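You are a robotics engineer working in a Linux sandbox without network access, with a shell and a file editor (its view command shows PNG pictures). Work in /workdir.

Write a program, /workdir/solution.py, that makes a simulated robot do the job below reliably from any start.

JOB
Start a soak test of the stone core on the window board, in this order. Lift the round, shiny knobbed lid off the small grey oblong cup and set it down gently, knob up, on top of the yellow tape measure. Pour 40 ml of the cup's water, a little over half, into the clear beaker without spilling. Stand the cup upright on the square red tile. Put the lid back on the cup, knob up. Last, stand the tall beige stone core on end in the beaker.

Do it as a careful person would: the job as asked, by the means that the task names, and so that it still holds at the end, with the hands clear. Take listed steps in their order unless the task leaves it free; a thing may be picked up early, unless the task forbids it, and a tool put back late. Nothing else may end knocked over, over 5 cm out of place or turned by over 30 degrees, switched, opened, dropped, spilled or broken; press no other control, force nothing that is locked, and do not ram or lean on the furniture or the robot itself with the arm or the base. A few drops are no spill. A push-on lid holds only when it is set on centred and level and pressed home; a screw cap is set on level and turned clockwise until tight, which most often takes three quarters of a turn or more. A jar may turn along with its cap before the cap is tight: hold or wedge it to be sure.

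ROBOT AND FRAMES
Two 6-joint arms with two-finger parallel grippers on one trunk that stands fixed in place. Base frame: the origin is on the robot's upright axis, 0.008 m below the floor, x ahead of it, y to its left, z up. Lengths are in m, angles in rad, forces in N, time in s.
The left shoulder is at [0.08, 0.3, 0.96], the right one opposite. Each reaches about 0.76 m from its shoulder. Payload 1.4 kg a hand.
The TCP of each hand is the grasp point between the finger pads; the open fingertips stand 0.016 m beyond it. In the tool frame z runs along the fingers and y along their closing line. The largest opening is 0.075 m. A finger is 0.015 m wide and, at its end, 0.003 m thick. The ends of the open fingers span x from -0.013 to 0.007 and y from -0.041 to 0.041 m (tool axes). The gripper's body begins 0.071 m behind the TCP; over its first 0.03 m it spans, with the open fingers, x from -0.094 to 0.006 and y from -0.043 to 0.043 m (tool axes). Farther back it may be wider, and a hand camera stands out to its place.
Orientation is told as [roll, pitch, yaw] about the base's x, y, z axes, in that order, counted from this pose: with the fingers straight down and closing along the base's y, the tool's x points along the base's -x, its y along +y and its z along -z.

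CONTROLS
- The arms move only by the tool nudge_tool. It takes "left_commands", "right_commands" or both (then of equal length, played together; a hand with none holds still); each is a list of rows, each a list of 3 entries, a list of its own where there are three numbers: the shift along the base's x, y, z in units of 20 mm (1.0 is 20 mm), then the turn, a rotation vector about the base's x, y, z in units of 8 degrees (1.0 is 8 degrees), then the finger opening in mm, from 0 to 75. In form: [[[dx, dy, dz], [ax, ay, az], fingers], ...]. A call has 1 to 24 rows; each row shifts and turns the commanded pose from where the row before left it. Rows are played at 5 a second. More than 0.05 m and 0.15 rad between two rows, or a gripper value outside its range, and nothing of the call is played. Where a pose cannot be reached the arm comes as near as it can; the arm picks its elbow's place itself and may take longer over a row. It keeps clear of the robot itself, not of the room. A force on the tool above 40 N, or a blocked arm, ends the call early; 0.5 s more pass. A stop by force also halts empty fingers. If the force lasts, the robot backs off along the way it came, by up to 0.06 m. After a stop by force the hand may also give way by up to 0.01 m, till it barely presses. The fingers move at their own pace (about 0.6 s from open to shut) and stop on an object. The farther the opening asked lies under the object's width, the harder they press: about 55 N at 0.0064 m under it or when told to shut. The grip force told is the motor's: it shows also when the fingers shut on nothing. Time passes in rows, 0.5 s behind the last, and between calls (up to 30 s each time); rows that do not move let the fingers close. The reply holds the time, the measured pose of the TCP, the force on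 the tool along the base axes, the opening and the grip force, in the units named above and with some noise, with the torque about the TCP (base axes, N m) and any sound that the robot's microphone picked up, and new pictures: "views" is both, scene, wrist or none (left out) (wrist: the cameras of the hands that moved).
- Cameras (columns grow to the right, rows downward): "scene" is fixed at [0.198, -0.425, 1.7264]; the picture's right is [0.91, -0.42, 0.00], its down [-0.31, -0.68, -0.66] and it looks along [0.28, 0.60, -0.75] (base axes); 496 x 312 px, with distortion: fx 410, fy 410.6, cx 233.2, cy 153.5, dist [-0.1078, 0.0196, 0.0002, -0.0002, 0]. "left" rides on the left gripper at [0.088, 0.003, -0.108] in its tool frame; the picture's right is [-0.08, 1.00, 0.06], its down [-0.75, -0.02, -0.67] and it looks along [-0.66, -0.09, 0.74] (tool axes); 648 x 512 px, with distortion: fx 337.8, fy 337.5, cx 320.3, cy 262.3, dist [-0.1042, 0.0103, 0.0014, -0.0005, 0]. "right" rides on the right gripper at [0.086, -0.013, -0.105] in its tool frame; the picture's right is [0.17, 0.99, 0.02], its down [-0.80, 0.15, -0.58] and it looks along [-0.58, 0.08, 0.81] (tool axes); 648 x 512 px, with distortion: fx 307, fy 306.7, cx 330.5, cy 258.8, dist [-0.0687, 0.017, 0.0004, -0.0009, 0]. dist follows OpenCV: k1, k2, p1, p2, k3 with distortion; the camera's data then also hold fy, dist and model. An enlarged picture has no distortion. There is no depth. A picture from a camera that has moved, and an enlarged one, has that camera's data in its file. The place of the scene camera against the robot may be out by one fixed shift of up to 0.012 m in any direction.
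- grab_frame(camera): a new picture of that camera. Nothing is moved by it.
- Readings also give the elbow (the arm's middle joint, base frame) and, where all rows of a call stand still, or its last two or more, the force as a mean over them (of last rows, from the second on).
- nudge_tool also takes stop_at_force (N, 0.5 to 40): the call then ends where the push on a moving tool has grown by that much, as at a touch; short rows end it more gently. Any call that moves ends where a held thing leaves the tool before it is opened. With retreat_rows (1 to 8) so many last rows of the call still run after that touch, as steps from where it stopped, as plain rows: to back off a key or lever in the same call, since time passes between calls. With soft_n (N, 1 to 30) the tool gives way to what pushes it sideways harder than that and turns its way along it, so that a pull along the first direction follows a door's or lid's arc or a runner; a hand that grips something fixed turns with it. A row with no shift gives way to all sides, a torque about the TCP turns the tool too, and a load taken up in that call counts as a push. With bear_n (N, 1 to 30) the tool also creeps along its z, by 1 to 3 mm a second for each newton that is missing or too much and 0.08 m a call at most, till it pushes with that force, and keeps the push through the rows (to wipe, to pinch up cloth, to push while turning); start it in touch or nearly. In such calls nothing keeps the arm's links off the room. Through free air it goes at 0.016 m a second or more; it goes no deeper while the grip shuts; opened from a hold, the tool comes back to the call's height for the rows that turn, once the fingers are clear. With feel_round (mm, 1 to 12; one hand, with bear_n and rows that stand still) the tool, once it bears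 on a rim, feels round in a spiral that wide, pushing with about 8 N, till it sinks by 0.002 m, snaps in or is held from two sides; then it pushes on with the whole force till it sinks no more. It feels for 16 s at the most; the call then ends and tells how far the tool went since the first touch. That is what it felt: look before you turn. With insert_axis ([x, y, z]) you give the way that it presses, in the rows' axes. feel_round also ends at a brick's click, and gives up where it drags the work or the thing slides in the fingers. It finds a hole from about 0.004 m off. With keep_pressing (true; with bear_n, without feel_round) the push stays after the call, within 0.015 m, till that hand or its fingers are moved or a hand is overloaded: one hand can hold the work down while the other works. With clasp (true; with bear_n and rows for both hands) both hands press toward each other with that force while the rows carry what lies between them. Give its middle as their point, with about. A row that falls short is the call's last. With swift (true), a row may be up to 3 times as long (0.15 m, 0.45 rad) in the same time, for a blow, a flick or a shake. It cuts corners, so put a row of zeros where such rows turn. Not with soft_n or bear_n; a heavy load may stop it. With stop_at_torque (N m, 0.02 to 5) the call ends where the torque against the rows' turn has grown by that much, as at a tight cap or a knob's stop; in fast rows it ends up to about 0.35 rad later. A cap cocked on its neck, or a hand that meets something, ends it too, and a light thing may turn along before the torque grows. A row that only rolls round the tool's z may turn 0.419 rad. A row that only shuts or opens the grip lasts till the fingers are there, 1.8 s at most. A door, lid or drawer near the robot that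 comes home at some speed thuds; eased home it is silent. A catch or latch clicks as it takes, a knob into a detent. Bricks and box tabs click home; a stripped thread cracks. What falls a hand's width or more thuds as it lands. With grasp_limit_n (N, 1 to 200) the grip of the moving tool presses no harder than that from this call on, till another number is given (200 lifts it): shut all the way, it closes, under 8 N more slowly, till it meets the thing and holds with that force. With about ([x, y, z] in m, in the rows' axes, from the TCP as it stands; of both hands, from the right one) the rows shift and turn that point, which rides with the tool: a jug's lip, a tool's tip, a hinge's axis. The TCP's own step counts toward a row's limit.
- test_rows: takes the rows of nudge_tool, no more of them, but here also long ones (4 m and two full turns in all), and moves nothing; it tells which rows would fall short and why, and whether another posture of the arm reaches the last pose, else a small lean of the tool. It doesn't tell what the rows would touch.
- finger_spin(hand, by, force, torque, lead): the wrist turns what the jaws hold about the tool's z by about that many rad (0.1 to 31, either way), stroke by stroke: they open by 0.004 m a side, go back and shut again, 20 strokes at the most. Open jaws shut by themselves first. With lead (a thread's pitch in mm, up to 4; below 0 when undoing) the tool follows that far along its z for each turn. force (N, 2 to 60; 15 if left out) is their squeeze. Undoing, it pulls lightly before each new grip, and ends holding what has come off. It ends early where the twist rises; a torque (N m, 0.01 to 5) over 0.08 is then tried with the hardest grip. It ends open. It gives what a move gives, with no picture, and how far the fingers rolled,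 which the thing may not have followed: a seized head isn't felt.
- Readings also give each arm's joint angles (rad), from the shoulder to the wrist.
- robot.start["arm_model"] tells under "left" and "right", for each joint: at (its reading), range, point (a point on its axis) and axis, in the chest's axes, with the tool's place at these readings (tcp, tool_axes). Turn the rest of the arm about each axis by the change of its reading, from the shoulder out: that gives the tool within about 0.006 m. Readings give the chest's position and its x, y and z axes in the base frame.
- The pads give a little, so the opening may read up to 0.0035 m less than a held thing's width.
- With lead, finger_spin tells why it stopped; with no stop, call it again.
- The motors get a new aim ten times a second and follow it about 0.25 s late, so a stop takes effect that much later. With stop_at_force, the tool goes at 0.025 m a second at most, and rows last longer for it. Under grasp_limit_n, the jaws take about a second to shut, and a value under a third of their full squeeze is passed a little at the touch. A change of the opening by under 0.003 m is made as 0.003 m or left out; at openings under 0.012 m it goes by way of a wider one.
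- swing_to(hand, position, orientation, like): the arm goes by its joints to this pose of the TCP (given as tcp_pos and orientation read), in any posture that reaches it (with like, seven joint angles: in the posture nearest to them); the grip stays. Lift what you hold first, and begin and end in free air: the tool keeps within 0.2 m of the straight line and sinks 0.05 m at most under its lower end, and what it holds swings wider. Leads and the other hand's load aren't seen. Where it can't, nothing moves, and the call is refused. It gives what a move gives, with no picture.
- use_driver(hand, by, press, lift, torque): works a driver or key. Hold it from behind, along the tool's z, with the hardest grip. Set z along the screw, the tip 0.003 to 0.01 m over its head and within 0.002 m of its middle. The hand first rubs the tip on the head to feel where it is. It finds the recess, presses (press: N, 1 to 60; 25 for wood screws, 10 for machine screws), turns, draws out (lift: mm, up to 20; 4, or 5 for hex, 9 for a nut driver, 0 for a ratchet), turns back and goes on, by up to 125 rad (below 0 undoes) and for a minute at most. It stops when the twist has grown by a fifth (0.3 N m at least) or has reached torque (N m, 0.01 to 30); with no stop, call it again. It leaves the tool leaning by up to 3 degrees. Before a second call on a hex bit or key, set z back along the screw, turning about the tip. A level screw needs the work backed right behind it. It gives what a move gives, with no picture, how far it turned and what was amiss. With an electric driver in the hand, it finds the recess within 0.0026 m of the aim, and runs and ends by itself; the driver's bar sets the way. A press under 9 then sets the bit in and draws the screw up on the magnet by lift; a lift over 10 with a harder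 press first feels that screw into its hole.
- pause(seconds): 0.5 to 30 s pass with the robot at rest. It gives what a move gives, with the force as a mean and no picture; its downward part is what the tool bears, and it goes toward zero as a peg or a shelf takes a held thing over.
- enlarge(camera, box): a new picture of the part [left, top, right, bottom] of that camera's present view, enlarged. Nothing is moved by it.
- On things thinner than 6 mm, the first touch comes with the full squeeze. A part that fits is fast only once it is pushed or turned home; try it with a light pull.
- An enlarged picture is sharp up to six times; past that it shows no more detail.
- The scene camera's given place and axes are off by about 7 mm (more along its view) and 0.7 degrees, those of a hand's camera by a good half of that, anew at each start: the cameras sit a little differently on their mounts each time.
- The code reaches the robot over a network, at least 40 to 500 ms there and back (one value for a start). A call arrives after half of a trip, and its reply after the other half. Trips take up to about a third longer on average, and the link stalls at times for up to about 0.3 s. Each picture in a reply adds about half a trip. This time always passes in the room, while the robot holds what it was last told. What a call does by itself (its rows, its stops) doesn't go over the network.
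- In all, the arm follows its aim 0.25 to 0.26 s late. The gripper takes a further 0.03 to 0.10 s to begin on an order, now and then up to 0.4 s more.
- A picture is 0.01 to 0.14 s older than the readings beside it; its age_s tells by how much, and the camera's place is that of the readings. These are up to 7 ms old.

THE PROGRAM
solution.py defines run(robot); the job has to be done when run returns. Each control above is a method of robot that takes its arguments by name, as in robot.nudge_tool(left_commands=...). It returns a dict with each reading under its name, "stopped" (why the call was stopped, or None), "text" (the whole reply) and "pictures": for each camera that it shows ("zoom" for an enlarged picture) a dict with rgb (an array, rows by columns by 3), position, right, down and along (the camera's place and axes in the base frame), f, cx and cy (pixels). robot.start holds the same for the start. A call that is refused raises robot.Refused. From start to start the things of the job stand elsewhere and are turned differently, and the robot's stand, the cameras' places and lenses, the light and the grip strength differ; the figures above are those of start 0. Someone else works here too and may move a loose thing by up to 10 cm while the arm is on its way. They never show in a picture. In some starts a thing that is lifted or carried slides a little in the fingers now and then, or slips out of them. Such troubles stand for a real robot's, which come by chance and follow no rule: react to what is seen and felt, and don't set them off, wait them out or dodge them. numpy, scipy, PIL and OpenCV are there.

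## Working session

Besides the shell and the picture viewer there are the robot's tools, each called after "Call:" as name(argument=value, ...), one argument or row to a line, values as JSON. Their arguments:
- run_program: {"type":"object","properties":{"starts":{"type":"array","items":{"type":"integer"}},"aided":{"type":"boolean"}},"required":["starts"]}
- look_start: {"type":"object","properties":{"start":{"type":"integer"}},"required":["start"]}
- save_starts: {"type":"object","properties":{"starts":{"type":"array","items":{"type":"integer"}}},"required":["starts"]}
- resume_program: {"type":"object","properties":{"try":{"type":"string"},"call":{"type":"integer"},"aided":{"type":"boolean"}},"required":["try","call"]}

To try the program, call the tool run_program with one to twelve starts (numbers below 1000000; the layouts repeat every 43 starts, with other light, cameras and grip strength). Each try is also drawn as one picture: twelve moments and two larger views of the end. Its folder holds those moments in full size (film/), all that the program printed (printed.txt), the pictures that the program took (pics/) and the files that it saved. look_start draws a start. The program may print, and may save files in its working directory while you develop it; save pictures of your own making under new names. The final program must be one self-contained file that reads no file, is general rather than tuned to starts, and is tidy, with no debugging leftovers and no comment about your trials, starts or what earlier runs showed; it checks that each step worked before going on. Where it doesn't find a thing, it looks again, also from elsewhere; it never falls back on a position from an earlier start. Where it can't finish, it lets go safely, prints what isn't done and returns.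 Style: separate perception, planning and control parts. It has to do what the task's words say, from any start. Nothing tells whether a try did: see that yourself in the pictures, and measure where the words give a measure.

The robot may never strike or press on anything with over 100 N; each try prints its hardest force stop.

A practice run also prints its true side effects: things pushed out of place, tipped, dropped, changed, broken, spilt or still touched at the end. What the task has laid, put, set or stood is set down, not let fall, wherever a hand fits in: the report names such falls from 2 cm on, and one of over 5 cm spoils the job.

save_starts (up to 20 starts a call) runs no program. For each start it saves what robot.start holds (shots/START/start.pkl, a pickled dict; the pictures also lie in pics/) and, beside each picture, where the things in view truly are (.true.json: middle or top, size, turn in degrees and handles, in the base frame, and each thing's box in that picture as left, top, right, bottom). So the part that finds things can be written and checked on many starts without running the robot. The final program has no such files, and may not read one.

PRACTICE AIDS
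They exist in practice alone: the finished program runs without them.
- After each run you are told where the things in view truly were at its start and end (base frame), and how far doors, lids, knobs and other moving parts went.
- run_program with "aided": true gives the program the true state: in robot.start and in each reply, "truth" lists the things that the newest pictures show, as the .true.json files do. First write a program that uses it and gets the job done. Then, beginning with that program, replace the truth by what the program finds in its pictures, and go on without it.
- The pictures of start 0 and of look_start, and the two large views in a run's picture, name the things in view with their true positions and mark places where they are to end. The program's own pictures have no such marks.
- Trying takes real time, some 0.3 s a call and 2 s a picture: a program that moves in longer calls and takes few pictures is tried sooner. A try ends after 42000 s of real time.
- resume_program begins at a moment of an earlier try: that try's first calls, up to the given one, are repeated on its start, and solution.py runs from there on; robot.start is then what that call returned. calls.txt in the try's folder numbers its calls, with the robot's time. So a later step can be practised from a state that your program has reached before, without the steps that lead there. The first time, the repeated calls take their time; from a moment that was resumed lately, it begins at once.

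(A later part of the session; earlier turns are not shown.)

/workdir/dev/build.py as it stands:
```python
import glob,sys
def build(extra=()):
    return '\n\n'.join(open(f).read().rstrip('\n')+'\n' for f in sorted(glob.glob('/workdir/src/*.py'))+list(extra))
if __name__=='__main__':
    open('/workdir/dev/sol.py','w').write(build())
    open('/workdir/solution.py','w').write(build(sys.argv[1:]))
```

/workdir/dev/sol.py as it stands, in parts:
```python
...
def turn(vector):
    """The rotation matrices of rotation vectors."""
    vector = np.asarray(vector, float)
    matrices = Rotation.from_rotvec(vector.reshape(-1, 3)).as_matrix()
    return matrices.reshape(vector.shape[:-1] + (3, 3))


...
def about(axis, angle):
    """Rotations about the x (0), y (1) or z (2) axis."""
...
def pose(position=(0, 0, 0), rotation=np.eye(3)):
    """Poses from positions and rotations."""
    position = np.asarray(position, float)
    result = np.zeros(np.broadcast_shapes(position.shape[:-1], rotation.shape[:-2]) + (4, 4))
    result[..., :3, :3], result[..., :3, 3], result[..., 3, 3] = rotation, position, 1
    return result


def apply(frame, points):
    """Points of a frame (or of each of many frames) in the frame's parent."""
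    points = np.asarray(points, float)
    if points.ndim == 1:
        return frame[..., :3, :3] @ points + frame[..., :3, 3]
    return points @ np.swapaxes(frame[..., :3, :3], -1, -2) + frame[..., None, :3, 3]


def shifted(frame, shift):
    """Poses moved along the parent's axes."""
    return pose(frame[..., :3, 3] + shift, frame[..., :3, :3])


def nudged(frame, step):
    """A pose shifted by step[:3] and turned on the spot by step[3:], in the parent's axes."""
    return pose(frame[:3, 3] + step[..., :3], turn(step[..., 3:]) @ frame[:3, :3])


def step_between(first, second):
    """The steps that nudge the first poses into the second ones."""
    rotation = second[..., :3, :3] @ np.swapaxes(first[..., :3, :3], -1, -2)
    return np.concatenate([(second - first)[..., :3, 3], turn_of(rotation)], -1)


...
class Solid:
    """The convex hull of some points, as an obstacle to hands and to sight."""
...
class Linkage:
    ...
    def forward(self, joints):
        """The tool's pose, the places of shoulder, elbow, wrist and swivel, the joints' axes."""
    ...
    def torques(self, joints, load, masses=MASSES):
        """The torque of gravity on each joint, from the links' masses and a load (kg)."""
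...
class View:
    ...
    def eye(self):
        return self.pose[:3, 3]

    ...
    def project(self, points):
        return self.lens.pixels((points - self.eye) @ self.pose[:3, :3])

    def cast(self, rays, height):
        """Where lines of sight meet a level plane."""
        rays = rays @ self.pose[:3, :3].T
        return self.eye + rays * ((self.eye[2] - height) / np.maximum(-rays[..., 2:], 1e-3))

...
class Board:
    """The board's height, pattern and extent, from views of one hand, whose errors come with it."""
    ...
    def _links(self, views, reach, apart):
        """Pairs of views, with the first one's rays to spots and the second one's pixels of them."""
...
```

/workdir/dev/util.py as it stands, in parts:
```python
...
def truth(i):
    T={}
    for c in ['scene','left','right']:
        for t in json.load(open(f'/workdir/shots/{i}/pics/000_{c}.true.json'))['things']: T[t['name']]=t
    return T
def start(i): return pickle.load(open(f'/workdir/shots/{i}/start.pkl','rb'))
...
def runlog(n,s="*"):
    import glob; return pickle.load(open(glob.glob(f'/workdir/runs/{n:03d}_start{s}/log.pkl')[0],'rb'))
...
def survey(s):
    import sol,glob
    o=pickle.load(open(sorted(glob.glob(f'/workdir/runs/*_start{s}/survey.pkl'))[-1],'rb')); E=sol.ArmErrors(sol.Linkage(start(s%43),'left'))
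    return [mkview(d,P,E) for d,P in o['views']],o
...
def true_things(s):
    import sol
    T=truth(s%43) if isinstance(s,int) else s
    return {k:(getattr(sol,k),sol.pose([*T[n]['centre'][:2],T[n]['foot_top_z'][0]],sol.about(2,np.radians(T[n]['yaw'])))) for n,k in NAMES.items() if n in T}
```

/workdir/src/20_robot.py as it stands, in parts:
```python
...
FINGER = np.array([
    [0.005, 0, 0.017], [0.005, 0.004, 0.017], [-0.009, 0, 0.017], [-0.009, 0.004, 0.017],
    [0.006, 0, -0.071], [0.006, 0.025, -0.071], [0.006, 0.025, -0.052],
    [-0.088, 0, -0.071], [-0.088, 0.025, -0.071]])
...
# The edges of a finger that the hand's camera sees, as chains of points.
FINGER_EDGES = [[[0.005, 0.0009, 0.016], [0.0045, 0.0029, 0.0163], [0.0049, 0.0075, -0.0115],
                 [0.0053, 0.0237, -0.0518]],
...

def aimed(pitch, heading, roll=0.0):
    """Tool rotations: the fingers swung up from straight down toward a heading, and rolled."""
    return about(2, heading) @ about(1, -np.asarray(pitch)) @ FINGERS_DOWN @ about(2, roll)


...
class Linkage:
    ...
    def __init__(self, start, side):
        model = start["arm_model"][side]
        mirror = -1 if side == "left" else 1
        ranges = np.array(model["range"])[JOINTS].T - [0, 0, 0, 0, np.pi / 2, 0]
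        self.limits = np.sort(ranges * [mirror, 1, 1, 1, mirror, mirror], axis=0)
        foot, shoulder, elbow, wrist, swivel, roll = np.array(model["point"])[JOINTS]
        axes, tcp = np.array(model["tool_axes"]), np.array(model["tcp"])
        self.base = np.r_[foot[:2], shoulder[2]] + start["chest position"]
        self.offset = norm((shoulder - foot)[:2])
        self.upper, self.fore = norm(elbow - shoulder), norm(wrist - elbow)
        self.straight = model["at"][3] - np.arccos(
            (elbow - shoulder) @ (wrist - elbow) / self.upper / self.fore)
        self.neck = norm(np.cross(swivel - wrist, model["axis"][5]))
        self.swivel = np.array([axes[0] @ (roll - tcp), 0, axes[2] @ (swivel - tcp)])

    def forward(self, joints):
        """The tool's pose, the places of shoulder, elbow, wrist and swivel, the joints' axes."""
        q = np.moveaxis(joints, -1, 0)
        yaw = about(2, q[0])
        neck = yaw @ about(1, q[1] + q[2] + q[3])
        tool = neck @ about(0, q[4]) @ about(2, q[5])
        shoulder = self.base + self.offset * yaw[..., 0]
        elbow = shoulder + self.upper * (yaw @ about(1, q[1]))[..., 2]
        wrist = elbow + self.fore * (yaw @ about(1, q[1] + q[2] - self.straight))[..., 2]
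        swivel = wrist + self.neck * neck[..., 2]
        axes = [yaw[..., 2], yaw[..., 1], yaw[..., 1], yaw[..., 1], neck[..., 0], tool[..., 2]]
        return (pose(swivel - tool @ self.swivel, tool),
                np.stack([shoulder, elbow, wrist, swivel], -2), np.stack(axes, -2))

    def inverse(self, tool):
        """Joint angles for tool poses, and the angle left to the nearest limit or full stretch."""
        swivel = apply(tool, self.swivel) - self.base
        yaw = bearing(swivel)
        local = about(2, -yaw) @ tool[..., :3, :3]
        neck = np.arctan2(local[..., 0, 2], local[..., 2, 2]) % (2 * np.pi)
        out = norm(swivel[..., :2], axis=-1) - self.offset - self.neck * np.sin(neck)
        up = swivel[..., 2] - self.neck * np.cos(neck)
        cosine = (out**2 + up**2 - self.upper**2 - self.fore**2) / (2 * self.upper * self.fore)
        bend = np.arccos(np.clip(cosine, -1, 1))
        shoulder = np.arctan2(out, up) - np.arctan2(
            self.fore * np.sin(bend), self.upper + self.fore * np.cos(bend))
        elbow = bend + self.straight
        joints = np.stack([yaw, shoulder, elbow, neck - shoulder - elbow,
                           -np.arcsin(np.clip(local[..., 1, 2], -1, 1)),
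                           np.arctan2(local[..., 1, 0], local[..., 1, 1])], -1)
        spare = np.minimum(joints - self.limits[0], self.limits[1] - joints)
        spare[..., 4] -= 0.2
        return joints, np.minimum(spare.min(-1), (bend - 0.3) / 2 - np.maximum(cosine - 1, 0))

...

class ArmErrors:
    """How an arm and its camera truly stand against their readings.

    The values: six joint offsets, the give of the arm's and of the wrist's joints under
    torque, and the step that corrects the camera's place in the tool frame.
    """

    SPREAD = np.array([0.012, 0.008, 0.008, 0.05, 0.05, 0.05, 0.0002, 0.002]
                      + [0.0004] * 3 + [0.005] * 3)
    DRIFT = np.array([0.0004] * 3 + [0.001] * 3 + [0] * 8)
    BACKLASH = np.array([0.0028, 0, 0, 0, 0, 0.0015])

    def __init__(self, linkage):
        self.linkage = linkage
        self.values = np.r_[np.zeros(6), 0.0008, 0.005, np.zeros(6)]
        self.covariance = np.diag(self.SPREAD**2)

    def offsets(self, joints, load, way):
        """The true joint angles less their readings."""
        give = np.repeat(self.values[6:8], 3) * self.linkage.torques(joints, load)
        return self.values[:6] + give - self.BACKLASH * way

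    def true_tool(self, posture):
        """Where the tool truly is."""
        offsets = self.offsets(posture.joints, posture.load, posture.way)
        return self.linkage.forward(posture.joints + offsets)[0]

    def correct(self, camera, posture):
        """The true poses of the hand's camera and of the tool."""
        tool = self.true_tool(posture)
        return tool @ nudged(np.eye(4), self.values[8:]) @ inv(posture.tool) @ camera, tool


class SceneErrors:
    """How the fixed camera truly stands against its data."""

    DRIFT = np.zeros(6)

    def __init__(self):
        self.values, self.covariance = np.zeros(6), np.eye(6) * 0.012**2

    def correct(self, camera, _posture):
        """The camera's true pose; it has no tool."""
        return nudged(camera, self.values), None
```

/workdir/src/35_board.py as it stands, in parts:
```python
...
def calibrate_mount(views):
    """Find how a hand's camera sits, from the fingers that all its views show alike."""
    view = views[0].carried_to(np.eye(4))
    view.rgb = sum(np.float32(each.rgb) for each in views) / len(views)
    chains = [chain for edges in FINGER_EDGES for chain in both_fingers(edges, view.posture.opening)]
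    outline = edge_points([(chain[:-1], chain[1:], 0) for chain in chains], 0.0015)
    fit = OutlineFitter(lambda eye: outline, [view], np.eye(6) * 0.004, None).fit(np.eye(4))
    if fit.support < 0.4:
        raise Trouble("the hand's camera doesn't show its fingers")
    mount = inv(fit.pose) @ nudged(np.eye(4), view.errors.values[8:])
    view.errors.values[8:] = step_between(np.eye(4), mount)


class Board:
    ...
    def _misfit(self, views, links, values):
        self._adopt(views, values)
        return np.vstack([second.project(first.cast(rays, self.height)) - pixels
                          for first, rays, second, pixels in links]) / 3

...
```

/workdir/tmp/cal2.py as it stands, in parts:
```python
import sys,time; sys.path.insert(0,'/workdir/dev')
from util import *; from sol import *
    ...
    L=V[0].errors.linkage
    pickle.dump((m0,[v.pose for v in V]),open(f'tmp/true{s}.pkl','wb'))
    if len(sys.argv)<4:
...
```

```bash
cd /workdir && export OMP_NUM_THREADS=1 && (python3 tmp/cal2.py 0 6 13 19 & python3 tmp/cal2.py 23 27 29 31; wait) && cat > tmp/cal3.py <<'E'
import sys,time; sys.path.insert(0,'/workdir/dev')
from util import *; from sol import *
from scipy.optimize import least_squares
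np.set_printoptions(precision=1,suppress=True,linewidth=200)
D=[]; S=[2,11,0,6,13,19,23,27,29,31]
for s in S:
    V,o=survey(s); m0,P=pickle.load(open(f'tmp/true{s}.pkl','rb')); L=V[0].errors.linkage; q=np.array([v.posture.joints for v in V])
    D.append((L,q,np.array([v.posture.way for v in V]),L.torques(q,0),m0,np.array([inv(v.posture.tool)@v.given for v in V]),np.array(P)))
def res(x,pm,show=False):
    g=x[:24]*1e-3; R=[x[:24]/np.r_[[10]*12,[10]*3,[pm[2]]*3,[pm[3]]*6]]
    for k,(L,q,w,tq,m0,M,P) in enumerate(D):
        y=x[24+15*k:39+15*k]*1e-3
        T=shifted(L.forward(q+y[:6]+g[:6]*tq*(1+np.repeat(y[12:14],3)*1e3)-g[6:12]*w*(1+y[14]*1e3)+g[18:24]*q)[0]@nudged(np.eye(4),m0+y[6:12]+np.r_[g[12:15],0,0,0])@M,g[15:18]); e=step_between(T,P)*1000
        R+=[(e/[1,1,1,2.5,2.5,2.5]).ravel(),y*1e3/np.r_[12,10,10,50,50,50,[pm[0]]*3,5,5,5,[pm[1]]*3]]
        if show: print(S[k],y*1000,e.std(0))
    return np.concatenate(R)
for pm in [(.4,.001,.01,.01),(5,.001,.01,.01),(.4,.3,.01,.01),(.4,.3,5,.01),(.4,.3,.01,10)]:
    r=least_squares(res,np.zeros(24+15*len(D)),args=(pm,),loss='soft_l1',max_nfev=8); print(pm,'cost %.0f'%r.cost,'give',r.x[:6],'backl',r.x[6:12],'mount',r.x[12:15],'base',r.x[15:18],'gain',r.x[18:24])
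    if pm==(.4,.3,.01,.01): res(r.x,pm,True)
E
python3 tmp/cal3.py
```

```text
23 dz -5.2 [  0.    0.4  12.4  -0.  -28.3   0.5   0.9   9.2  -5.6  -1.1   6.   -3.4   0.6   2.8]
 cup,tile err [-2.6  4.6 -0.7 -1.8  6.6 -2.8]
 px 0.20 pattern height -0.3
27 dz -7.7 [  0.    7.4  20.2  -0.3   8.3 -13.7   1.1   8.9   2.4   1.3  -7.1   5.4  -2.6  -6.5]
 cup,tile err [-6.  -2.6 -2.2 -9.6 -1.9 -3.1]
 px 0.24 pattern height -0.1
29 dz -4.3 [  0.   -1.3   3.7 -39.1  19.7 -66.8   1.3   9.1  12.   -0.6  -9.9  -0.5  -3.1   0.5]
 cup,tile err [ 3.3 -6.9 -0.7 11.1 -5.5 -4.3]
 px 0.24 pattern height -0.5
31 dz -5.0 [ -0.   -0.   14.1   2.5 -38.1 -44.5   0.7  11.5   0.9  -0.4   0.7  -5.2  -3.6  -7.1]
 cup,tile err [ 0.7  3.  -1.8 -3.1  4.4 -3. ]
 px 0.20 pattern height -0.6
0 dz -12.5 [  0.   11.2   9.2 -64.2   1.1 -33.6   0.9   9.7   3.7   4.7  -7.    0.2  -0.7  -7.1]
 cup,tile err [10.5 -3.3  0.6 14.5 -0.8 -3. ]
 px 0.18 pattern height -0.2
6 dz -13.6 [  0.    4.4  19.9 -78.  -24.8 -11.3   0.8   9.8  -3.9   2.8   5.6   1.   -6.2   2.9]
 cup,tile err [16.5  1.1 -2.1  7.1  4.6  0.7]
 px 0.21 pattern height -0.8
13 dz -8.8 [  0.    7.3  13.  -34.8   8.7  22.8   1.    8.1   5.    0.9  -1.2   2.8  -1.4  -3.6]
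 cup,tile err [ 1.5 -1.3 -2.2  6.2  1.7 -5.8]
 px 0.19 pattern height -0.0
19 dz 0.1 [ -0.    9.8  -2.8  40.8  49.6 -62.5   0.7   9.3  -0.7  -0.6   5.4  -2.4  -7.3  -3.9]
 cup,tile err [-15.3 -10.9  -0.5  -7.7 -11.5  -4.6]
 px 0.21 pattern height 0.1
(0.4, 0.001, 0.01, 0.01) cost 1132 give [ 0.  -1.8  1.1 -6.  -4.8 -0. ] backl [ 0.5 -7.2  0.3 -1.4  0.7  1. ] mount [ 3.9 -2.5 -0.4] base [-0. -0. -0.] gain [-0.  0. -0. -0.  0.  0.]
(5, 0.001, 0.01, 0.01) cost 1064 give [ 0.  -1.6  0.9 -5.9 -4.6 -0. ] backl [ 0.9 -6.4  0.6 -1.5  1.   0.9] mount [ 4.5 -2.8 -0.5] base [-0. -0. -0.] gain [-0.  0. -0. -0.  0.  0.]
(0.4, 0.3, 0.01, 0.01) cost 2447 give [ 0.  -3.1 -2.5  0.6 -0.6  0. ] backl [ 1.1 -4.1  3.  -0.6 -0.7  1.9] mount [ 4.8 -3.8  0.3] base [-0. -0. -0.] gain [-0.  0.  0. -0.  0.  0.]
2 [ 1.3 -0.9 -0.5 -1.3  0.3 -2.8  0.2 -0.2  0.5  0.7 -1.  -2.7 -0.1 -0.   0.7] [2.7 4.2 2.1 8.7 6.4 3.9]
11 [ 1.7  0.1  1.   1.7  0.8 -2.4  0.   0.2 -1.7  0.7  1.3 -2.4 -0.9  0.  -0.1] [1.4 1.3 1.4 5.9 6.1 4. ]
0 [ 1.  -1.2 -0.6 -1.4  0.2 -2.9  0.9 -1.5  0.6  0.4 -1.1 -2.7  0.7 -0.   0.8] [2.6 6.1 2.8 9.2 8.1 5. ]
6 [ 0.8 -1.  -0.4 -1.3 -2.2 -1.2  1.4 -0.8  0.7 -1.4 -1.7 -1.1  0.4 -0.   0.2] [3.1 5.9 2.6 8.1 7.6 6.1]
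13 [-2.4 -0.1 -0.3 -0.6 -1.1  2.9 -0.2  0.6  0.1 -0.1 -0.7  2.7 -0.5 -0.  -0.1] [2.9 4.2 2.1 5.2 7.9 2.3]
19 [ 2.6  0.4  0.5  1.1  1.5 -2.7 -0.4 -0.1 -0.6  0.5  1.3 -2.6 -1.8  0.  -0.1] [ 1.3  3.6  3.3 12.1 13.1  7.8]
23 [ 1.2  0.5  0.6  0.3 -3.  -0.1 -0.7  1.3  0.3 -1.9 -0.3 -0.2 -1.   0.  -0.1] [ 1.9  2.3  3.8  4.6 12.3  5.4]
27 [ 2.1  0.7  1.   1.1 -0.8 -1.2 -0.7  1.5 -0.3 -0.2  0.5 -1.3 -1.2  0.  -0.2] [1.5 1.5 1.7 9.2 4.8 4. ]
29 [ 0.7 -0.8 -0.2 -1.   1.  -3.3  1.8 -1.8  0.6  0.6 -1.  -3.1  0.4 -0.   1.2] [ 2.8  4.5  4.1 11.2 11.9  7.4]
31 [ 1.2  0.3  0.7  1.2 -2.7 -1.3  0.  -0.3 -0.8 -2.  -0.  -1.2 -1.4  0.   0.2] [ 1.7  1.6  3.7 10.3 16.5  8.1]
(0.4, 0.3, 5, 0.01) cost 2323 give [ 0.  -2.3 -3.2  0.  -0.6 -0. ] backl [ 3.3 -2.2  2.4  0.3 -0.1 -0.3] mount [ 1.7 -2.5 -0.3] base [-3.9 -2.1 -3.9] gain [-0.  0. -0. -0.  0.  0.]
(0.4, 0.3, 0.01, 10) cost 2432 give [ 0.  -3.1 -2.5  0.5 -0.5  0. ] backl [ 0.7 -4.1  3.  -0.5 -0.7  1.8] mount [ 4.5 -3.8 -0. ] base [-0. -0. -0.] gain [-2.6  1.1  2.4 -1.   1.3  1.5]
```

```bash
cd /workdir && export OMP_NUM_THREADS=1 && cat tmp/t3.py | head -40; cat > tmp/cal3.py <<'E'
import sys,time; sys.path.insert(0,'/workdir/dev')
from util import *; from sol import *
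np.set_printoptions(precision=1,suppress=True,linewidth=220)
D=[]; S=[2,11,0,6,13,19,23,27,29,31]
import os
if not os.path.exists('tmp/links.pkl'):
    for s in S:
        V,o=survey(s); m0,P=pickle.load(open(f'tmp/true{s}.pkl','rb')); L=V[0].errors.linkage; q=np.array([v.posture.joints for v in V]); TT=true_things(s)
        B=Board.__new__(Board); B.height=z=TT['CUP'][1][2,3]
        for v,p in zip(V,P): v.pose=p; v.tool=p@inv(nudged(np.eye(4),m0)@inv(v.posture.tool)@v.given); v.screens=[Solid(apply(T,h*1.1)) for k,(sh,T) in TT.items() for h in sh.hulls]
        Ls=B._links(V,4,8); n=8
        for it in range(6):
            H=np.eye(48)*1e2; g=np.zeros(48)
            for a,ra,b,uv in Ls:
                f=lambda:(b.project(a.cast(ra,z))-uv).ravel(); r=f(); J=[]
                for v in(a,b):
                    p=v.pose
                    for d in np.eye(6)*1e-7: v.pose=nudged(p,d); J.append((f()-r)/1e-7)
                    v.pose=p
                J=np.array(J).T; e=np.hypot(*r.reshape(-1,2).T); w=np.repeat(1/(1+(e/.5)**2),2)/.5**2; i,j=V.index(a),V.index(b); ix=np.r_[6*i:6*i+6,6*j:6*j+6]; H[np.ix_(ix,ix)]+=J.T@(J*w[:,None]); g[ix]+=J.T@(w*r)
            d=-np.linalg.solve(H+np.eye(48)*1e5,g)
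            for i,v in enumerate(V): v.pose=nudged(v.pose,d[6*i:6*i+6])
        D.append((L,q,np.array([v.posture.way for v in V]),L.torques(q,0),m0,np.array([inv(v.posture.tool)@v.given for v in V]),np.array([v.pose for v in V]),H))
    pickle.dump(D,open('tmp/links.pkl','wb'))
D=pickle.load(open('tmp/links.pkl','rb'))
W=[np.linalg.cholesky(inv(inv(d[7])+np.diag(np.tile([.0003]*3+[.001]*3,8))**2)).T for d in D]
def res(k,y):
    L,q,w,tq,m0,M,P,H=D[k]; y=y*1e-3
    T=pose(L.base+y[12:15],turn([y[15],y[16],0]))@pose(-L.base)@L.forward(q+y[:6]+y[17:23]*tq-y[23:29]*w+y[29:35]*(q-q.mean(0)))[0]@nudged(np.eye(4),m0+y[6:12])@M
    return W[k]@step_between(P,T).ravel()
def solve(own,shared,show=False):
    n=35; N=n*(len(D)+1); x=np.zeros(N); sp=np.r_[shared,np.tile(own,len(D))]+1e-4; mean=np.zeros(n); mean[17:29]=[0,.8,.8,5,5,5,2.8,0,0,0,0,1.5]
    for it in range(4):
        H=np.diag(1/sp**2); g=x/sp**2; c=[]
        for k in range(len(D)):
            y=mean+x[:n]+x[n*(k+1):n*(k+2)]; r=res(k,y); J=np.array([(res(k,y+e*.01)-r)/.01 for e in np.eye(n)]); J=np.r_[J,J]; ix=np.r_[:n,n*(k+1):n*(k+2)]; H[np.ix_(ix,ix)]+=J@J.T; g[ix]+=J@r; c.append(r@r)
        x-=np.linalg.solve(H,g)
    y=mean+x[:n]; print('chi %.0f evid %.0f'%(sum(c),sum(c)+((x/sp)**2).sum()+np.linalg.slogdet(H*sp*sp[:,None])[1]),'mount',y[6:12],'give',y[17:23],'back',y[23:29],'gain',y[29:])
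    if show:
        for k in range(len(D)): print('  ',S[k],x[n*(k+1):n*(k+2)][own>.01],int(c[k]))
def P(off=1,mount=.4,base=10,tilt=0,give=0,back=0,gain=0): return np.r_[off*np.array([12,10,10,50,50,50]),[mount]*3,[5]*3,[base]*3,[tilt]*2,give*np.array([0,.8,.8,5,5,5]),[back]*6,[gain]*6]
if __name__=='__main__':
    Z=P(0,0,0)
    for name,o,s in [('now',P(),Z),('mount',P(mount=8),Z),('tilt',P(tilt=10),Z),('sh give',P(),P(0,0,0,0,2)),('sh back',P(),P(0,0,0,0,0,3)),('sh mount',P(),P(0,4,0)),('own gain',P(gain=5),Z),('sh all',P(),P(0,4,0,0,2,3,3))]: print(name,end=' '); solve(o,s,name=='mount')
E
python3 tmp/cal3.py
```

```text
import sys,time; sys.path.insert(0,'/workdir/dev')
from util import *; from vis0 import *; from kin import Kin
np.set_printoptions(precision=2,suppress=True,linewidth=220)
def grav(k,q):
    p,R,P,A=k.fk(q,True)
    C=[(1.4,(P[1]+P[2])/2,2),(1.0,(P[2]+P[3])/2,3),(.45,P[3]*.3+P[4]*.7,4),(.4,P[5],5),(.6,p+R@[-.04,0,-.09],6)]
    return np.array([sum(np.cross(c-P[j],[0,0,-9.81*m])@A[j] for m,c,n in C if j<n) for j in range(6)])
for s in [6,11,29]:
    D=[d for d in pickle.load(open(f'tmp/poses{s}.pkl','rb')) if d[4]>70]; k=Kin(start(s),'left'); G=np.array([grav(k,d[0]) for d in D])
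    E=np.array([d[0]-k.ik(d[5][1],d[5][2],d[0])[0] for d in D])
    for name,sc in [('offs',[1,0,0,0]),('offs+sag',[1,1,0,0]),('offs+sag+play',[1,1,1,0]),('all',[1,1,1,1])]:
        sig=np.r_[[.03]*6,np.array([.01,.01,.01,.03,.03,.03])*sc[1],[.02*sc[2]]*6,[.01*sc[3]]*6,[.004]*3,[.007]*3,.02,.02,.03]
        def res(x,raw=False):
            y=x*sig; out=[]
            for d,g,e in zip(D,G,E):
                q=d[0]+y[:6]+y[6:12]*g+y[12:18]*np.tanh(g/.05)+y[18:24]*np.tanh(e/.004)
                Tt=pose(*k.fk(q))@inv(pose(*k.fk(d[0])))@d[3]; C=Tt@nudged(d[2],y[24:30])
                o=np.array([.4,.2,.865]); P=(d[1][:3,3]-o)*(1+y[32])+o+[y[30],y[31],0]
                out.append(np.r_[(P-C[:3,3])*1000,np.degrees(turn_of(d[1][:3,:3]@C[:3,:3].T))])
            out=np.array(out)
            return out if raw else np.r_[(out/[.6,.6,.6,.1,.1,.1]).ravel(),x]
        x=least_squares(res,np.zeros(33),loss='soft_l1',f_scale=2).x; r=res(x,True); y=x*sig*1000
        print(s,name,len(D),'rms',np.sqrt((r**2).mean(0)),'med',np.median(abs(r),0)); print('    ',y[:6],y[6:12],y[12:18],y[18:24],y[24:30],y[30:])
    print(G.min(0),G.max(0))
now chi 1838 evid 2502 mount [ 0.  -0.  -0.   2.1 -5.2  3.4] give [0.  0.8 0.8 5.  5.  5. ] back [ 2.8 -0.   0.   0.   0.   1.5] gain [ 0.  0. -0. -0.  0.  0.]
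mount chi 1730 evid 2424 mount [ 0.  -0.  -0.   2.1 -5.4 -2.7] give [0.  0.8 0.8 5.  5.  5. ] back [ 2.8 -0.   0.   0.   0.   1.5] gain [ 0.  0. -0. -0.  0.  0.]
   2 [ -0.   -0.2   7.3 -33.5   1.4 -37.3   1.3   0.   -2.3  -0.3   2.7  -0.4  -0.7   0.1   1.9] 247
   11 [  0.5  -4.9   2.    9.    2.7 -32.4   1.4  -0.3  -2.2   3.2   0.7  -0.3  -0.1   0.    0.5] 51
   0 [ -0.7   3.    1.6 -53.8  -6.1 -36.9   1.5  -0.4  -1.6   0.9   0.4  -0.4  -1.2  -0.1   3.3] 257
   6 [ -1.5  -5.4   8.1 -60.9 -27.2 -11.8   1.7  -0.6  -2.9   0.9  -3.5  -0.1  -1.1  -0.3   2.7] 119
   13 [ -0.2  -0.    2.5 -23.8   1.9  23.6   1.3  -0.3  -2.3   0.9   1.6   0.2  -0.5  -0.3   0.3] 272
   19 [  2.1   1.4  -6.2  48.6  44.6 -59.6   1.1  -0.5  -1.5  -0.   -4.2  -0.6   0.6   0.3  -3.8] 111
   23 [ -2.1  -5.3   1.2  15.1 -30.7   0.8   1.2  -0.   -1.7  -4.7  -0.2   0.    0.1  -0.3  -1.2] 70
   27 [ -2.5   0.5   9.6   8.6  -1.1 -14.1   1.6  -0.3  -2.5   2.3  -2.5  -0.1   0.1   0.1   0. ] 428
   29 [ -0.9  -6.5   1.  -28.6  15.9 -65.1   1.9  -0.5  -2.9  -1.5   2.8  -0.6  -0.7  -0.2  -0.3] 102
   31 [ -1.1  -4.6   2.4  18.4 -40.8 -45.7   1.3   0.1  -2.4   0.2  -3.3  -0.5   0.   -0.3  -0.2] 67
tilt chi 600 evid 1338 mount [ 0.  -0.  -0.   1.2 -4.7  0.6] give [0.  0.8 0.8 5.  5.  5. ] back [ 2.8 -0.   0.   0.   0.   1.5] gain [ 0. -0. -0. -0. -0.  0.]
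sh give chi 1810 evid 2502 mount [ 0.  -0.  -0.   2.2 -5.1  3.6] give [ 0.   0.9 -0.1  7.2  4.2  4.9] back [ 2.8 -0.   0.   0.   0.   1.5] gain [ 0.  0. -0.  0.  0.  0.]
sh back chi 1463 evid 2152 mount [ 0.  -0.  -0.   1.6 -4.2  4.2] give [0.  0.8 0.8 5.  5.  5. ] back [ 2.6 -0.1  0.5  0.1  0.2 -0.8] gain [ 0. -0. -0. -0.  0. -0.]
sh mount chi 1735 evid 2291 mount [ 1.4 -0.3 -2.2  2.1 -5.4 -2.4] give [0.  0.8 0.8 5.  5.  5. ] back [ 2.8 -0.   0.   0.   0.   1.5] gain [ 0.  0. -0. -0.  0.  0.]
own gain chi 1353 evid 2199 mount [ 0.  -0.  -0.   1.9 -4.   5.1] give [0.  0.8 0.8 5.  5.  5. ] back [ 2.8 -0.  -0.   0.   0.   1.5] gain [ 0. -0. -0. -0.  0.  0.]
sh all chi 1131 evid 1780 mount [ 0.6 -0.5 -2.7  2.  -4.  -2.4] give [ 0.   0.2  2.5  6.8 17.4  5. ] back [ 2.1 -0.8 -1.   0.5  0.  -1.8] gain [ -1.8  -4.2 -10.3  -6.1   6.7  -0.9]
```

```bash
cd /workdir && export OMP_NUM_THREADS=1 && cat > tmp/cal4.py <<'E'
import sys; sys.path.insert(0,'/workdir/tmp')
from cal3 import *
Z=P(0,0,0); t=dict(tilt=15)
for name,o,s in [('tilt',P(**t),Z),('mount',P(mount=4,**t),Z),('sh give',P(**t),P(0,0,0,0,2)),('sh back',P(**t),P(0,0,0,0,0,3)),('sh mount',P(**t),P(0,4,0)),('own gain',P(gain=3,**t),Z),('sh all',P(**t),P(0,4,0,0,2,3,0)),('own back',P(back=.7,**t),P(0,4,0,0,2,3,0)),('own give',P(give=.3,**t),P(0,4,0,0,2,3,0))]: print(name,end=' '); solve(o,s,name=='sh all')
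E
python3 tmp/cal4.py
```

```text
tilt chi 600 evid 1341 mount [ 0.  -0.  -0.   1.2 -4.7  0.5] give [0.  0.8 0.8 5.  5.  5. ] back [ 2.8 -0.   0.   0.   0.   1.5] gain [ 0. -0. -0. -0. -0.  0.]
mount chi 519 evid 1284 mount [ 0.  -0.  -0.   1.3 -4.9 -2.8] give [0.  0.8 0.8 5.  5.  5. ] back [ 2.8 -0.   0.   0.   0.   1.5] gain [ 0. -0. -0.  0. -0.  0.]
sh give chi 290 evid 1024 mount [ 0.  -0.  -0.   0.9 -4.7 -0.1] give [ 0.   0.7  0.8  3.7 24.3  4.9] back [ 2.8 -0.   0.   0.   0.   1.5] gain [ 0. -0. -0. -0. -0.  0.]
sh back chi 386 evid 1136 mount [ 0.  -0.  -0.   1.4 -4.6  1.6] give [0.  0.8 0.8 5.  5.  5. ] back [2.3 0.5 0.5 0.1 1.2 0.2] gain [ 0. -0.  0. -0. -0. -0.]
sh mount chi 524 evid 1189 mount [ 1.3 -0.1 -1.8  1.3 -4.9 -2.7] give [0.  0.8 0.8 5.  5.  5. ] back [ 2.8 -0.   0.   0.   0.   1.5] gain [ 0. -0. -0.  0. -0.  0.]
own gain chi 205 evid 1068 mount [ 0.  -0.  -0.   0.9 -4.   0.6] give [0.  0.8 0.8 5.  5.  5. ] back [2.8 0.  0.  0.  0.  1.5] gain [ 0. -0. -0. -0. -0.  0.]
sh all chi 154 evid 879 mount [ 1.2 -0.  -1.5  0.8 -4.2 -2.7] give [ 0.   0.7  1.8  4.4 19.8  5. ] back [ 2.2  0.   0.2 -0.1 -0.1  0.4] gain [ 0. -0.  0. -0. -0. -0.]
   2 [  0.2  10.3   2.2 -30.3   6.7 -37.7  -0.1   0.2   0.1  -0.8   2.9  -2.   -0.5   0.2   1.2   0.1 -21.6] 15
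   11 [  0.2  -2.9  -3.5  11.3   3.7 -33.3   0.1  -0.1  -0.1   4.    0.4   0.3  -0.    0.    0.1  -0.1  -6. ] 12
   0 [  1.1  11.8  -1.2 -51.3   0.8 -38.7   0.   -0.1   0.2   0.3   0.4   0.   -0.9  -0.1   1.8  -0.  -21.6] 14
   6 [  0.7   1.5  -2.6 -54.5 -24.2 -13.7   0.2  -0.2  -0.2   1.1  -2.8   1.4  -1.   -0.4   0.4  -1.4 -15.8] 17
   13 [  0.9  11.1  -2.7 -20.3   8.   22.2   0.1   0.1   0.1   0.2   1.7  -0.4  -0.3  -0.3  -0.5   0.2 -22.9] 8
   19 [  2.4   4.9  -6.   47.9  49.1 -61.6  -0.3  -0.1   0.2   0.1  -4.6  -0.3   0.7   0.4  -3.7   2.  -12.6] 13
   23 [ -1.2  -0.7  -5.   18.2 -29.2   0.7  -0.1   0.1   0.2  -4.1  -0.2  -0.6   0.2  -0.3  -2.6  -0.8 -11. ] 11
   27 [  0.4  12.3  11.6   8.8   8.4 -15.5  -0.    0.1  -0.1   0.5  -2.1  -0.9   0.4   0.1  -0.8  -0.4 -30.2] 8
   29 [  1.4  -5.4  -2.  -27.3  18.7 -67.3   0.3  -0.2  -0.3  -0.8   3.    0.7  -0.7  -0.2  -0.7   2.   -9.4] 38
   31 [ -0.8  -0.6  -2.   19.9 -38.9 -45.4  -0.1   0.1  -0.2   0.1  -3.1  -0.9   0.1  -0.3  -0.6  -1.3  -9.9] 12
own back chi 136 evid 935 mount [ 1.2 -0.  -1.4  0.8 -4.2 -2.6] give [ 0.   0.7  1.8  4.4 19.8  5. ] back [ 2.2  0.   0.2 -0.1 -0.1  0.4] gain [ 0. -0.  0. -0. -0. -0.]
own give chi 151 evid 889 mount [ 1.2 -0.  -1.5  0.7 -4.2 -2.7] give [ 0.   0.7  1.8  4.3 19.7  5. ] back [ 2.2  0.   0.2 -0.1 -0.1  0.4] gain [ 0. -0.  0. -0. -0. -0.]
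```

```bash
cd /workdir && export OMP_NUM_THREADS=1 && sed -i 's/y\[29:35\]\*(q-q.mean(0))/y[29:35]*np.tanh(tq\/TH[0])/; s/^def res(k,y)/TH=[.05]\ndef res(k,y)/' tmp/cal3.py && cat > tmp/cal4.py <<'E'
import sys; sys.path.insert(0,'/workdir/tmp')
from cal3 import *
for th in(.01,.05,.1,.2):
    TH[0]=th; print(th,end=' '); solve(P(tilt=15),P(0,4,0,0,1,3,4))
print([ (r['chest position'],r['chest axes']) for r in runlog(7,6)[5:30:8]])
E
python3 tmp/cal4.py
```

```text
0.01 chi 136 evid 864 mount [ 1.3 -0.2 -1.3  1.3 -4.5 -2.7] give [ 0.   0.7  1.1  4.9 11.5  5. ] back [ 2.6 -0.1 -0.1  0.   0.5  0.7] gain [ 0.   4.3 -0.8 -0.3  1.8 -0. ]
0.05 chi 138 evid 862 mount [ 1.1 -0.2 -1.3  1.3 -4.7 -2.7] give [0.  0.6 1.1 4.5 6.8 5. ] back [ 2.4 -0.1  0.   0.1  0.6  0.6] gain [ 0.   4.1 -0.9 -0.2  2.6 -0. ]
0.1 chi 139 evid 862 mount [ 1.1 -0.2 -1.3  1.3 -4.7 -2.7] give [0.  0.6 1.1 4.5 2.9 5. ] back [ 2.3 -0.1  0.1  0.1  0.5  0.5] gain [ 0.   3.8 -0.9 -0.2  3.4 -0. ]
0.2 chi 143 evid 865 mount [ 1.2 -0.1 -1.4  1.1 -4.4 -2.7] give [0.  0.6 1.3 4.5 1.5 5. ] back [ 2.3 -0.   0.1 -0.   0.2  0.4] gain [ 0.   3.4 -0.8  1.5  4.8 -0. ]Traceback (most recent call last):
  File "/workdir/tmp/cal4.py", line 5, in <module>
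    print([ (r['chest position'],r['chest axes']) for r in runlog(7,6)[5:30:8]])
             ~^^^^^^^^^^^^^^^^^^
KeyError: 'chest position'
```

```bash
cd /workdir && export OMP_NUM_THREADS=1
python3 - <<'E'
p='src/20_robot.py'; s=open(p).read()
s=s.replace('''        self.base = np.r_[foot[:2], shoulder[2]] + start["chest position"]
''','''        self.base = np.r_[foot[:2], shoulder[2]] + start["chest position"]
        self.tilt = np.eye(3)
''')
s=s.replace("        yaw = about(2, q[0])\n","        yaw = self.tilt @ about(2, q[0])\n")
s=s.replace("swivel = apply(tool, self.swivel) - self.base\n","swivel = (apply(tool, self.swivel) - self.base) @ self.tilt\n").replace("about(2, -yaw) @ tool[..., :3, :3]","about(2, -yaw) @ self.tilt.T @ tool[..., :3, :3]")
a=s.index('class ArmErrors'); b=s.index('class SceneErrors')
s=s[:a]+'''class ArmErrors:
    """How an arm and its camera truly stand against their readings.

    The values: six joint offsets, a shift and a tilt of the arm's base, and the step that
    corrects the camera's place in the tool frame.
    """

    OFFSETS, SHIFT, TILT, MOUNT = slice(0, 6), slice(6, 9), slice(9, 11), slice(11, 17)
    SPREAD = np.array([0.01] * 3 + [0.05] * 3 + [0.008] * 3 + [0.003, 0.02]
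                      + [0.0005] * 3 + [0.005] * 3)
    DRIFT = np.array([0.0004] * 3 + [0.001] * 3 + [0] * 11)
    # The gears' give (rad for each N m), and their play toward gravity and against the last move.
    GIVE = np.array([0, 0.00065, 0.0012, 0.0046, 0.0046, 0.0046])
    PLAY = np.array([0, 0, 0, 0, 0.0028, 0])
    BACKLASH = np.array([0.0024, 0, 0, 0, 0.0006, 0.0006])

    def __init__(self, linkage):
        self.nominal = linkage
        self.values, self.covariance = np.zeros(len(self.SPREAD)), np.diag(self.SPREAD**2)

    @property
    def linkage(self):
        """The arm's kinematics, from where its base truly stands."""
        linkage = copy(self.nominal)
        linkage.base = linkage.base + self.values[self.SHIFT]
        linkage.tilt = turn([*self.values[self.TILT], 0])
        return linkage

    def offsets(self, joints, load, way):
        """The true joint angles less their readings."""
        torques = self.nominal.torques(joints, load)
        return (self.values[self.OFFSETS] + self.GIVE * torques
                + self.PLAY * np.tanh(torques / 0.05) - self.BACKLASH * way)

    def true_tool(self, posture):
        """Where the tool truly is."""
        offsets = self.offsets(posture.joints, posture.load, posture.way)
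        return self.linkage.forward(posture.joints + offsets)[0]

    def correct(self, camera, posture):
        """The true poses of the hand's camera and of the tool."""
        tool, mount = self.true_tool(posture), inv(posture.tool) @ camera
        return tool @ nudged(np.eye(4), self.values[self.MOUNT]) @ mount, tool


'''+s[b:]
a=s.index('FINGER_EDGES = '); b=s.index('def aimed')
s=s[:a]+'''FINGER_EDGES = [[[0.0061, 0.0009, 0.0147], [0.0056, 0.0029, 0.015], [0.0061, 0.0075, -0.0128],
                 [0.0066, 0.0237, -0.0531]],
                [[-0.0171, 0.0002, 0.0029], [-0.0511, 0.0025, -0.0347]]]


'''+s[b:]
s=s.replace("[0.005, 0, 0.017], [0.005, 0.004, 0.017], [-0.009, 0, 0.017], [-0.009, 0.004, 0.017]","[0.007, 0, 0.016], [0.007, 0.004, 0.016], [-0.008, 0, 0.016], [-0.008, 0.004, 0.016]").replace("[0.006, 0, -0.071], [0.006, 0.025, -0.071], [0.006, 0.025, -0.052]","[0.007, 0, -0.071], [0.007, 0.025, -0.071], [0.007, 0.025, -0.053]")
open(p,'w').write(s)
p='src/35_board.py'; s=open(p).read()
s=s.replace("view.errors.values[8:]","view.errors.values[ArmErrors.MOUNT]")
open(p,'w').write(s)
E
python3 dev/build.py dev/ex6.py; cat > tmp/cal.py <<'E'
import sys,time; sys.path.insert(0,'/workdir/dev')
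from util import *; from sol import *
cv2.setNumThreads(1)
np.set_printoptions(precision=1,suppress=True,linewidth=200); ims=[]
for s in map(int,sys.argv[1:]):
    V,o=survey(s); t=time.process_time(); calibrate_mount(V); B=Board(V,.85); t=time.process_time()-t
    Ls=B._links(V,6,8); r=norm(B._misfit(V,Ls,np.r_[V[0].errors.values,B.height]),axis=1)*3
    print(s,'t %.1f dz %.1f'%(t,1000*(B.height-truth(s%43)['gauging cup']['foot_top_z'][0])),len(Ls),len(r),'px %.2f'%np.median(r),V[0].errors.values*1000)
    pickle.dump((V,B),open(f'tmp/board{s}.pkl','wb'))
E
(python3 tmp/cal.py 2 0 6 13 19 & python3 tmp/cal.py 23 27 29 31; wait); python3 -m cProfile -s tottime tmp/cal.py 11 | head -22
```

```text
23 t 13.9 dz 2.0 25 1956 px 0.31 [  0.1   0.1  -1.1  19.  -29.    1.6  -0.    0.   -0.5  -0.4 -12.6  -5.7  -1.5   6.3  -2.5  -0.6  -0.1]
27 t 14.1 dz -1.2 25 2175 px 0.31 [  0.4  12.8  18.3   6.7   7.7 -17.6   0.    0.   -0.8  -1.3 -30.    2.1   1.1  -6.8   5.7  -1.5  -4.7]
29 t 14.6 dz -1.4 25 1970 px 0.43 [  0.   -1.   -2.7 -25.9  18.5 -69.    0.    0.   -0.7  -0.   -8.1  12.4  -1.1 -10.2   0.4  -3.3   0.5]
31 t 14.8 dz 0.4 25 2051 px 0.46 [  0.2   1.3  -5.   25.4 -40.2 -46.5  -0.    0.   -0.5  -3.9  -6.    0.3  -0.7   0.4  -5.   -2.8  -7.1]
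2 t 14.4 dz -1.2 26 2000 px 0.39 [  0.5  12.    0.2 -26.1   7.5 -39.5   0.    0.   -0.2  -2.  -20.7   3.   -1.7  -6.8   3.1  -0.2  -1.5]
0 t 14.2 dz -3.0 26 2375 px 0.28 [ -0.   10.7   3.7 -51.4   0.8 -45.7  -0.    0.   -0.8   0.2 -23.3   3.2   4.7  -6.8   0.8  -0.2   1.7]
6 t 14.6 dz -3.3 25 2094 px 0.30 [  0.2   1.3   6.8 -58.4 -25.4 -13.2   0.    0.   -0.3  -1.  -14.9  -4.1   2.5   5.6   1.5  -7.2   2.9]
13 t 14.6 dz -1.1 27 2406 px 0.24 [ -0.1  11.7   2.1 -20.7   7.2  16.    0.    0.   -0.3   0.5 -23.    4.7   1.   -0.7   3.7  -1.    1.8]
19 t 15.2 dz 4.3 26 1981 px 0.32 [ -0.2   9.  -13.2  55.5  48.8 -63.2  -0.    0.   -0.6   1.5 -12.6  -1.2  -0.8   5.6  -1.7  -6.4  -4.5]
11 t 15.0 dz -0.4 25 2114 px 0.33 [  0.1  -2.5  -1.3  13.3   3.6 -38.6   0.    0.   -0.8  -0.9  -7.    0.1   2.9   0.3   4.4   2.1  -0.3]
         1930610 function calls (1914383 primitive calls) in 21.285 seconds

   Ordered by: internal time

   ncalls  tottime  percall  cumtime  percall filename:lineno(function)
    26904   17.997    0.001   17.997    0.001 {matchTemplate}
      101    0.472    0.005    0.472    0.005 {GaussianBlur}
       40    0.218    0.005    0.218    0.005 {remap}
       65    0.120    0.002    0.120    0.002 {findHomography}
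       32    0.102    0.003    1.011    0.032 sol.py:667(of)
       69    0.100    0.001   18.720    0.271 sol.py:673(match)
       84    0.088    0.001    0.088    0.001 {blur}
    26904    0.085    0.000    0.427    0.000 sol.py:692(_peak)
     4366    0.077    0.000    0.099    0.000 sol.py:410(_distort)
     3746    0.077    0.000    0.165    0.000 sol.py:418(pixels)
    11178    0.072    0.000    0.145    0.000 _linalg.py:1286(eigvalsh)
    26904    0.069    0.000    0.069    0.000 {minMaxLoc}
       84    0.068    0.001    0.068    0.001 sol.py:707(<genexpr>)
    88/85    0.065    0.001    0.069    0.001 {built-in method _imp.create_dynamic}
    18720    0.061    0.000    0.072    0.000 sol.py:44(about)
     3120    0.058    0.000    0.208    0.000 sol.py:216(forward)
```

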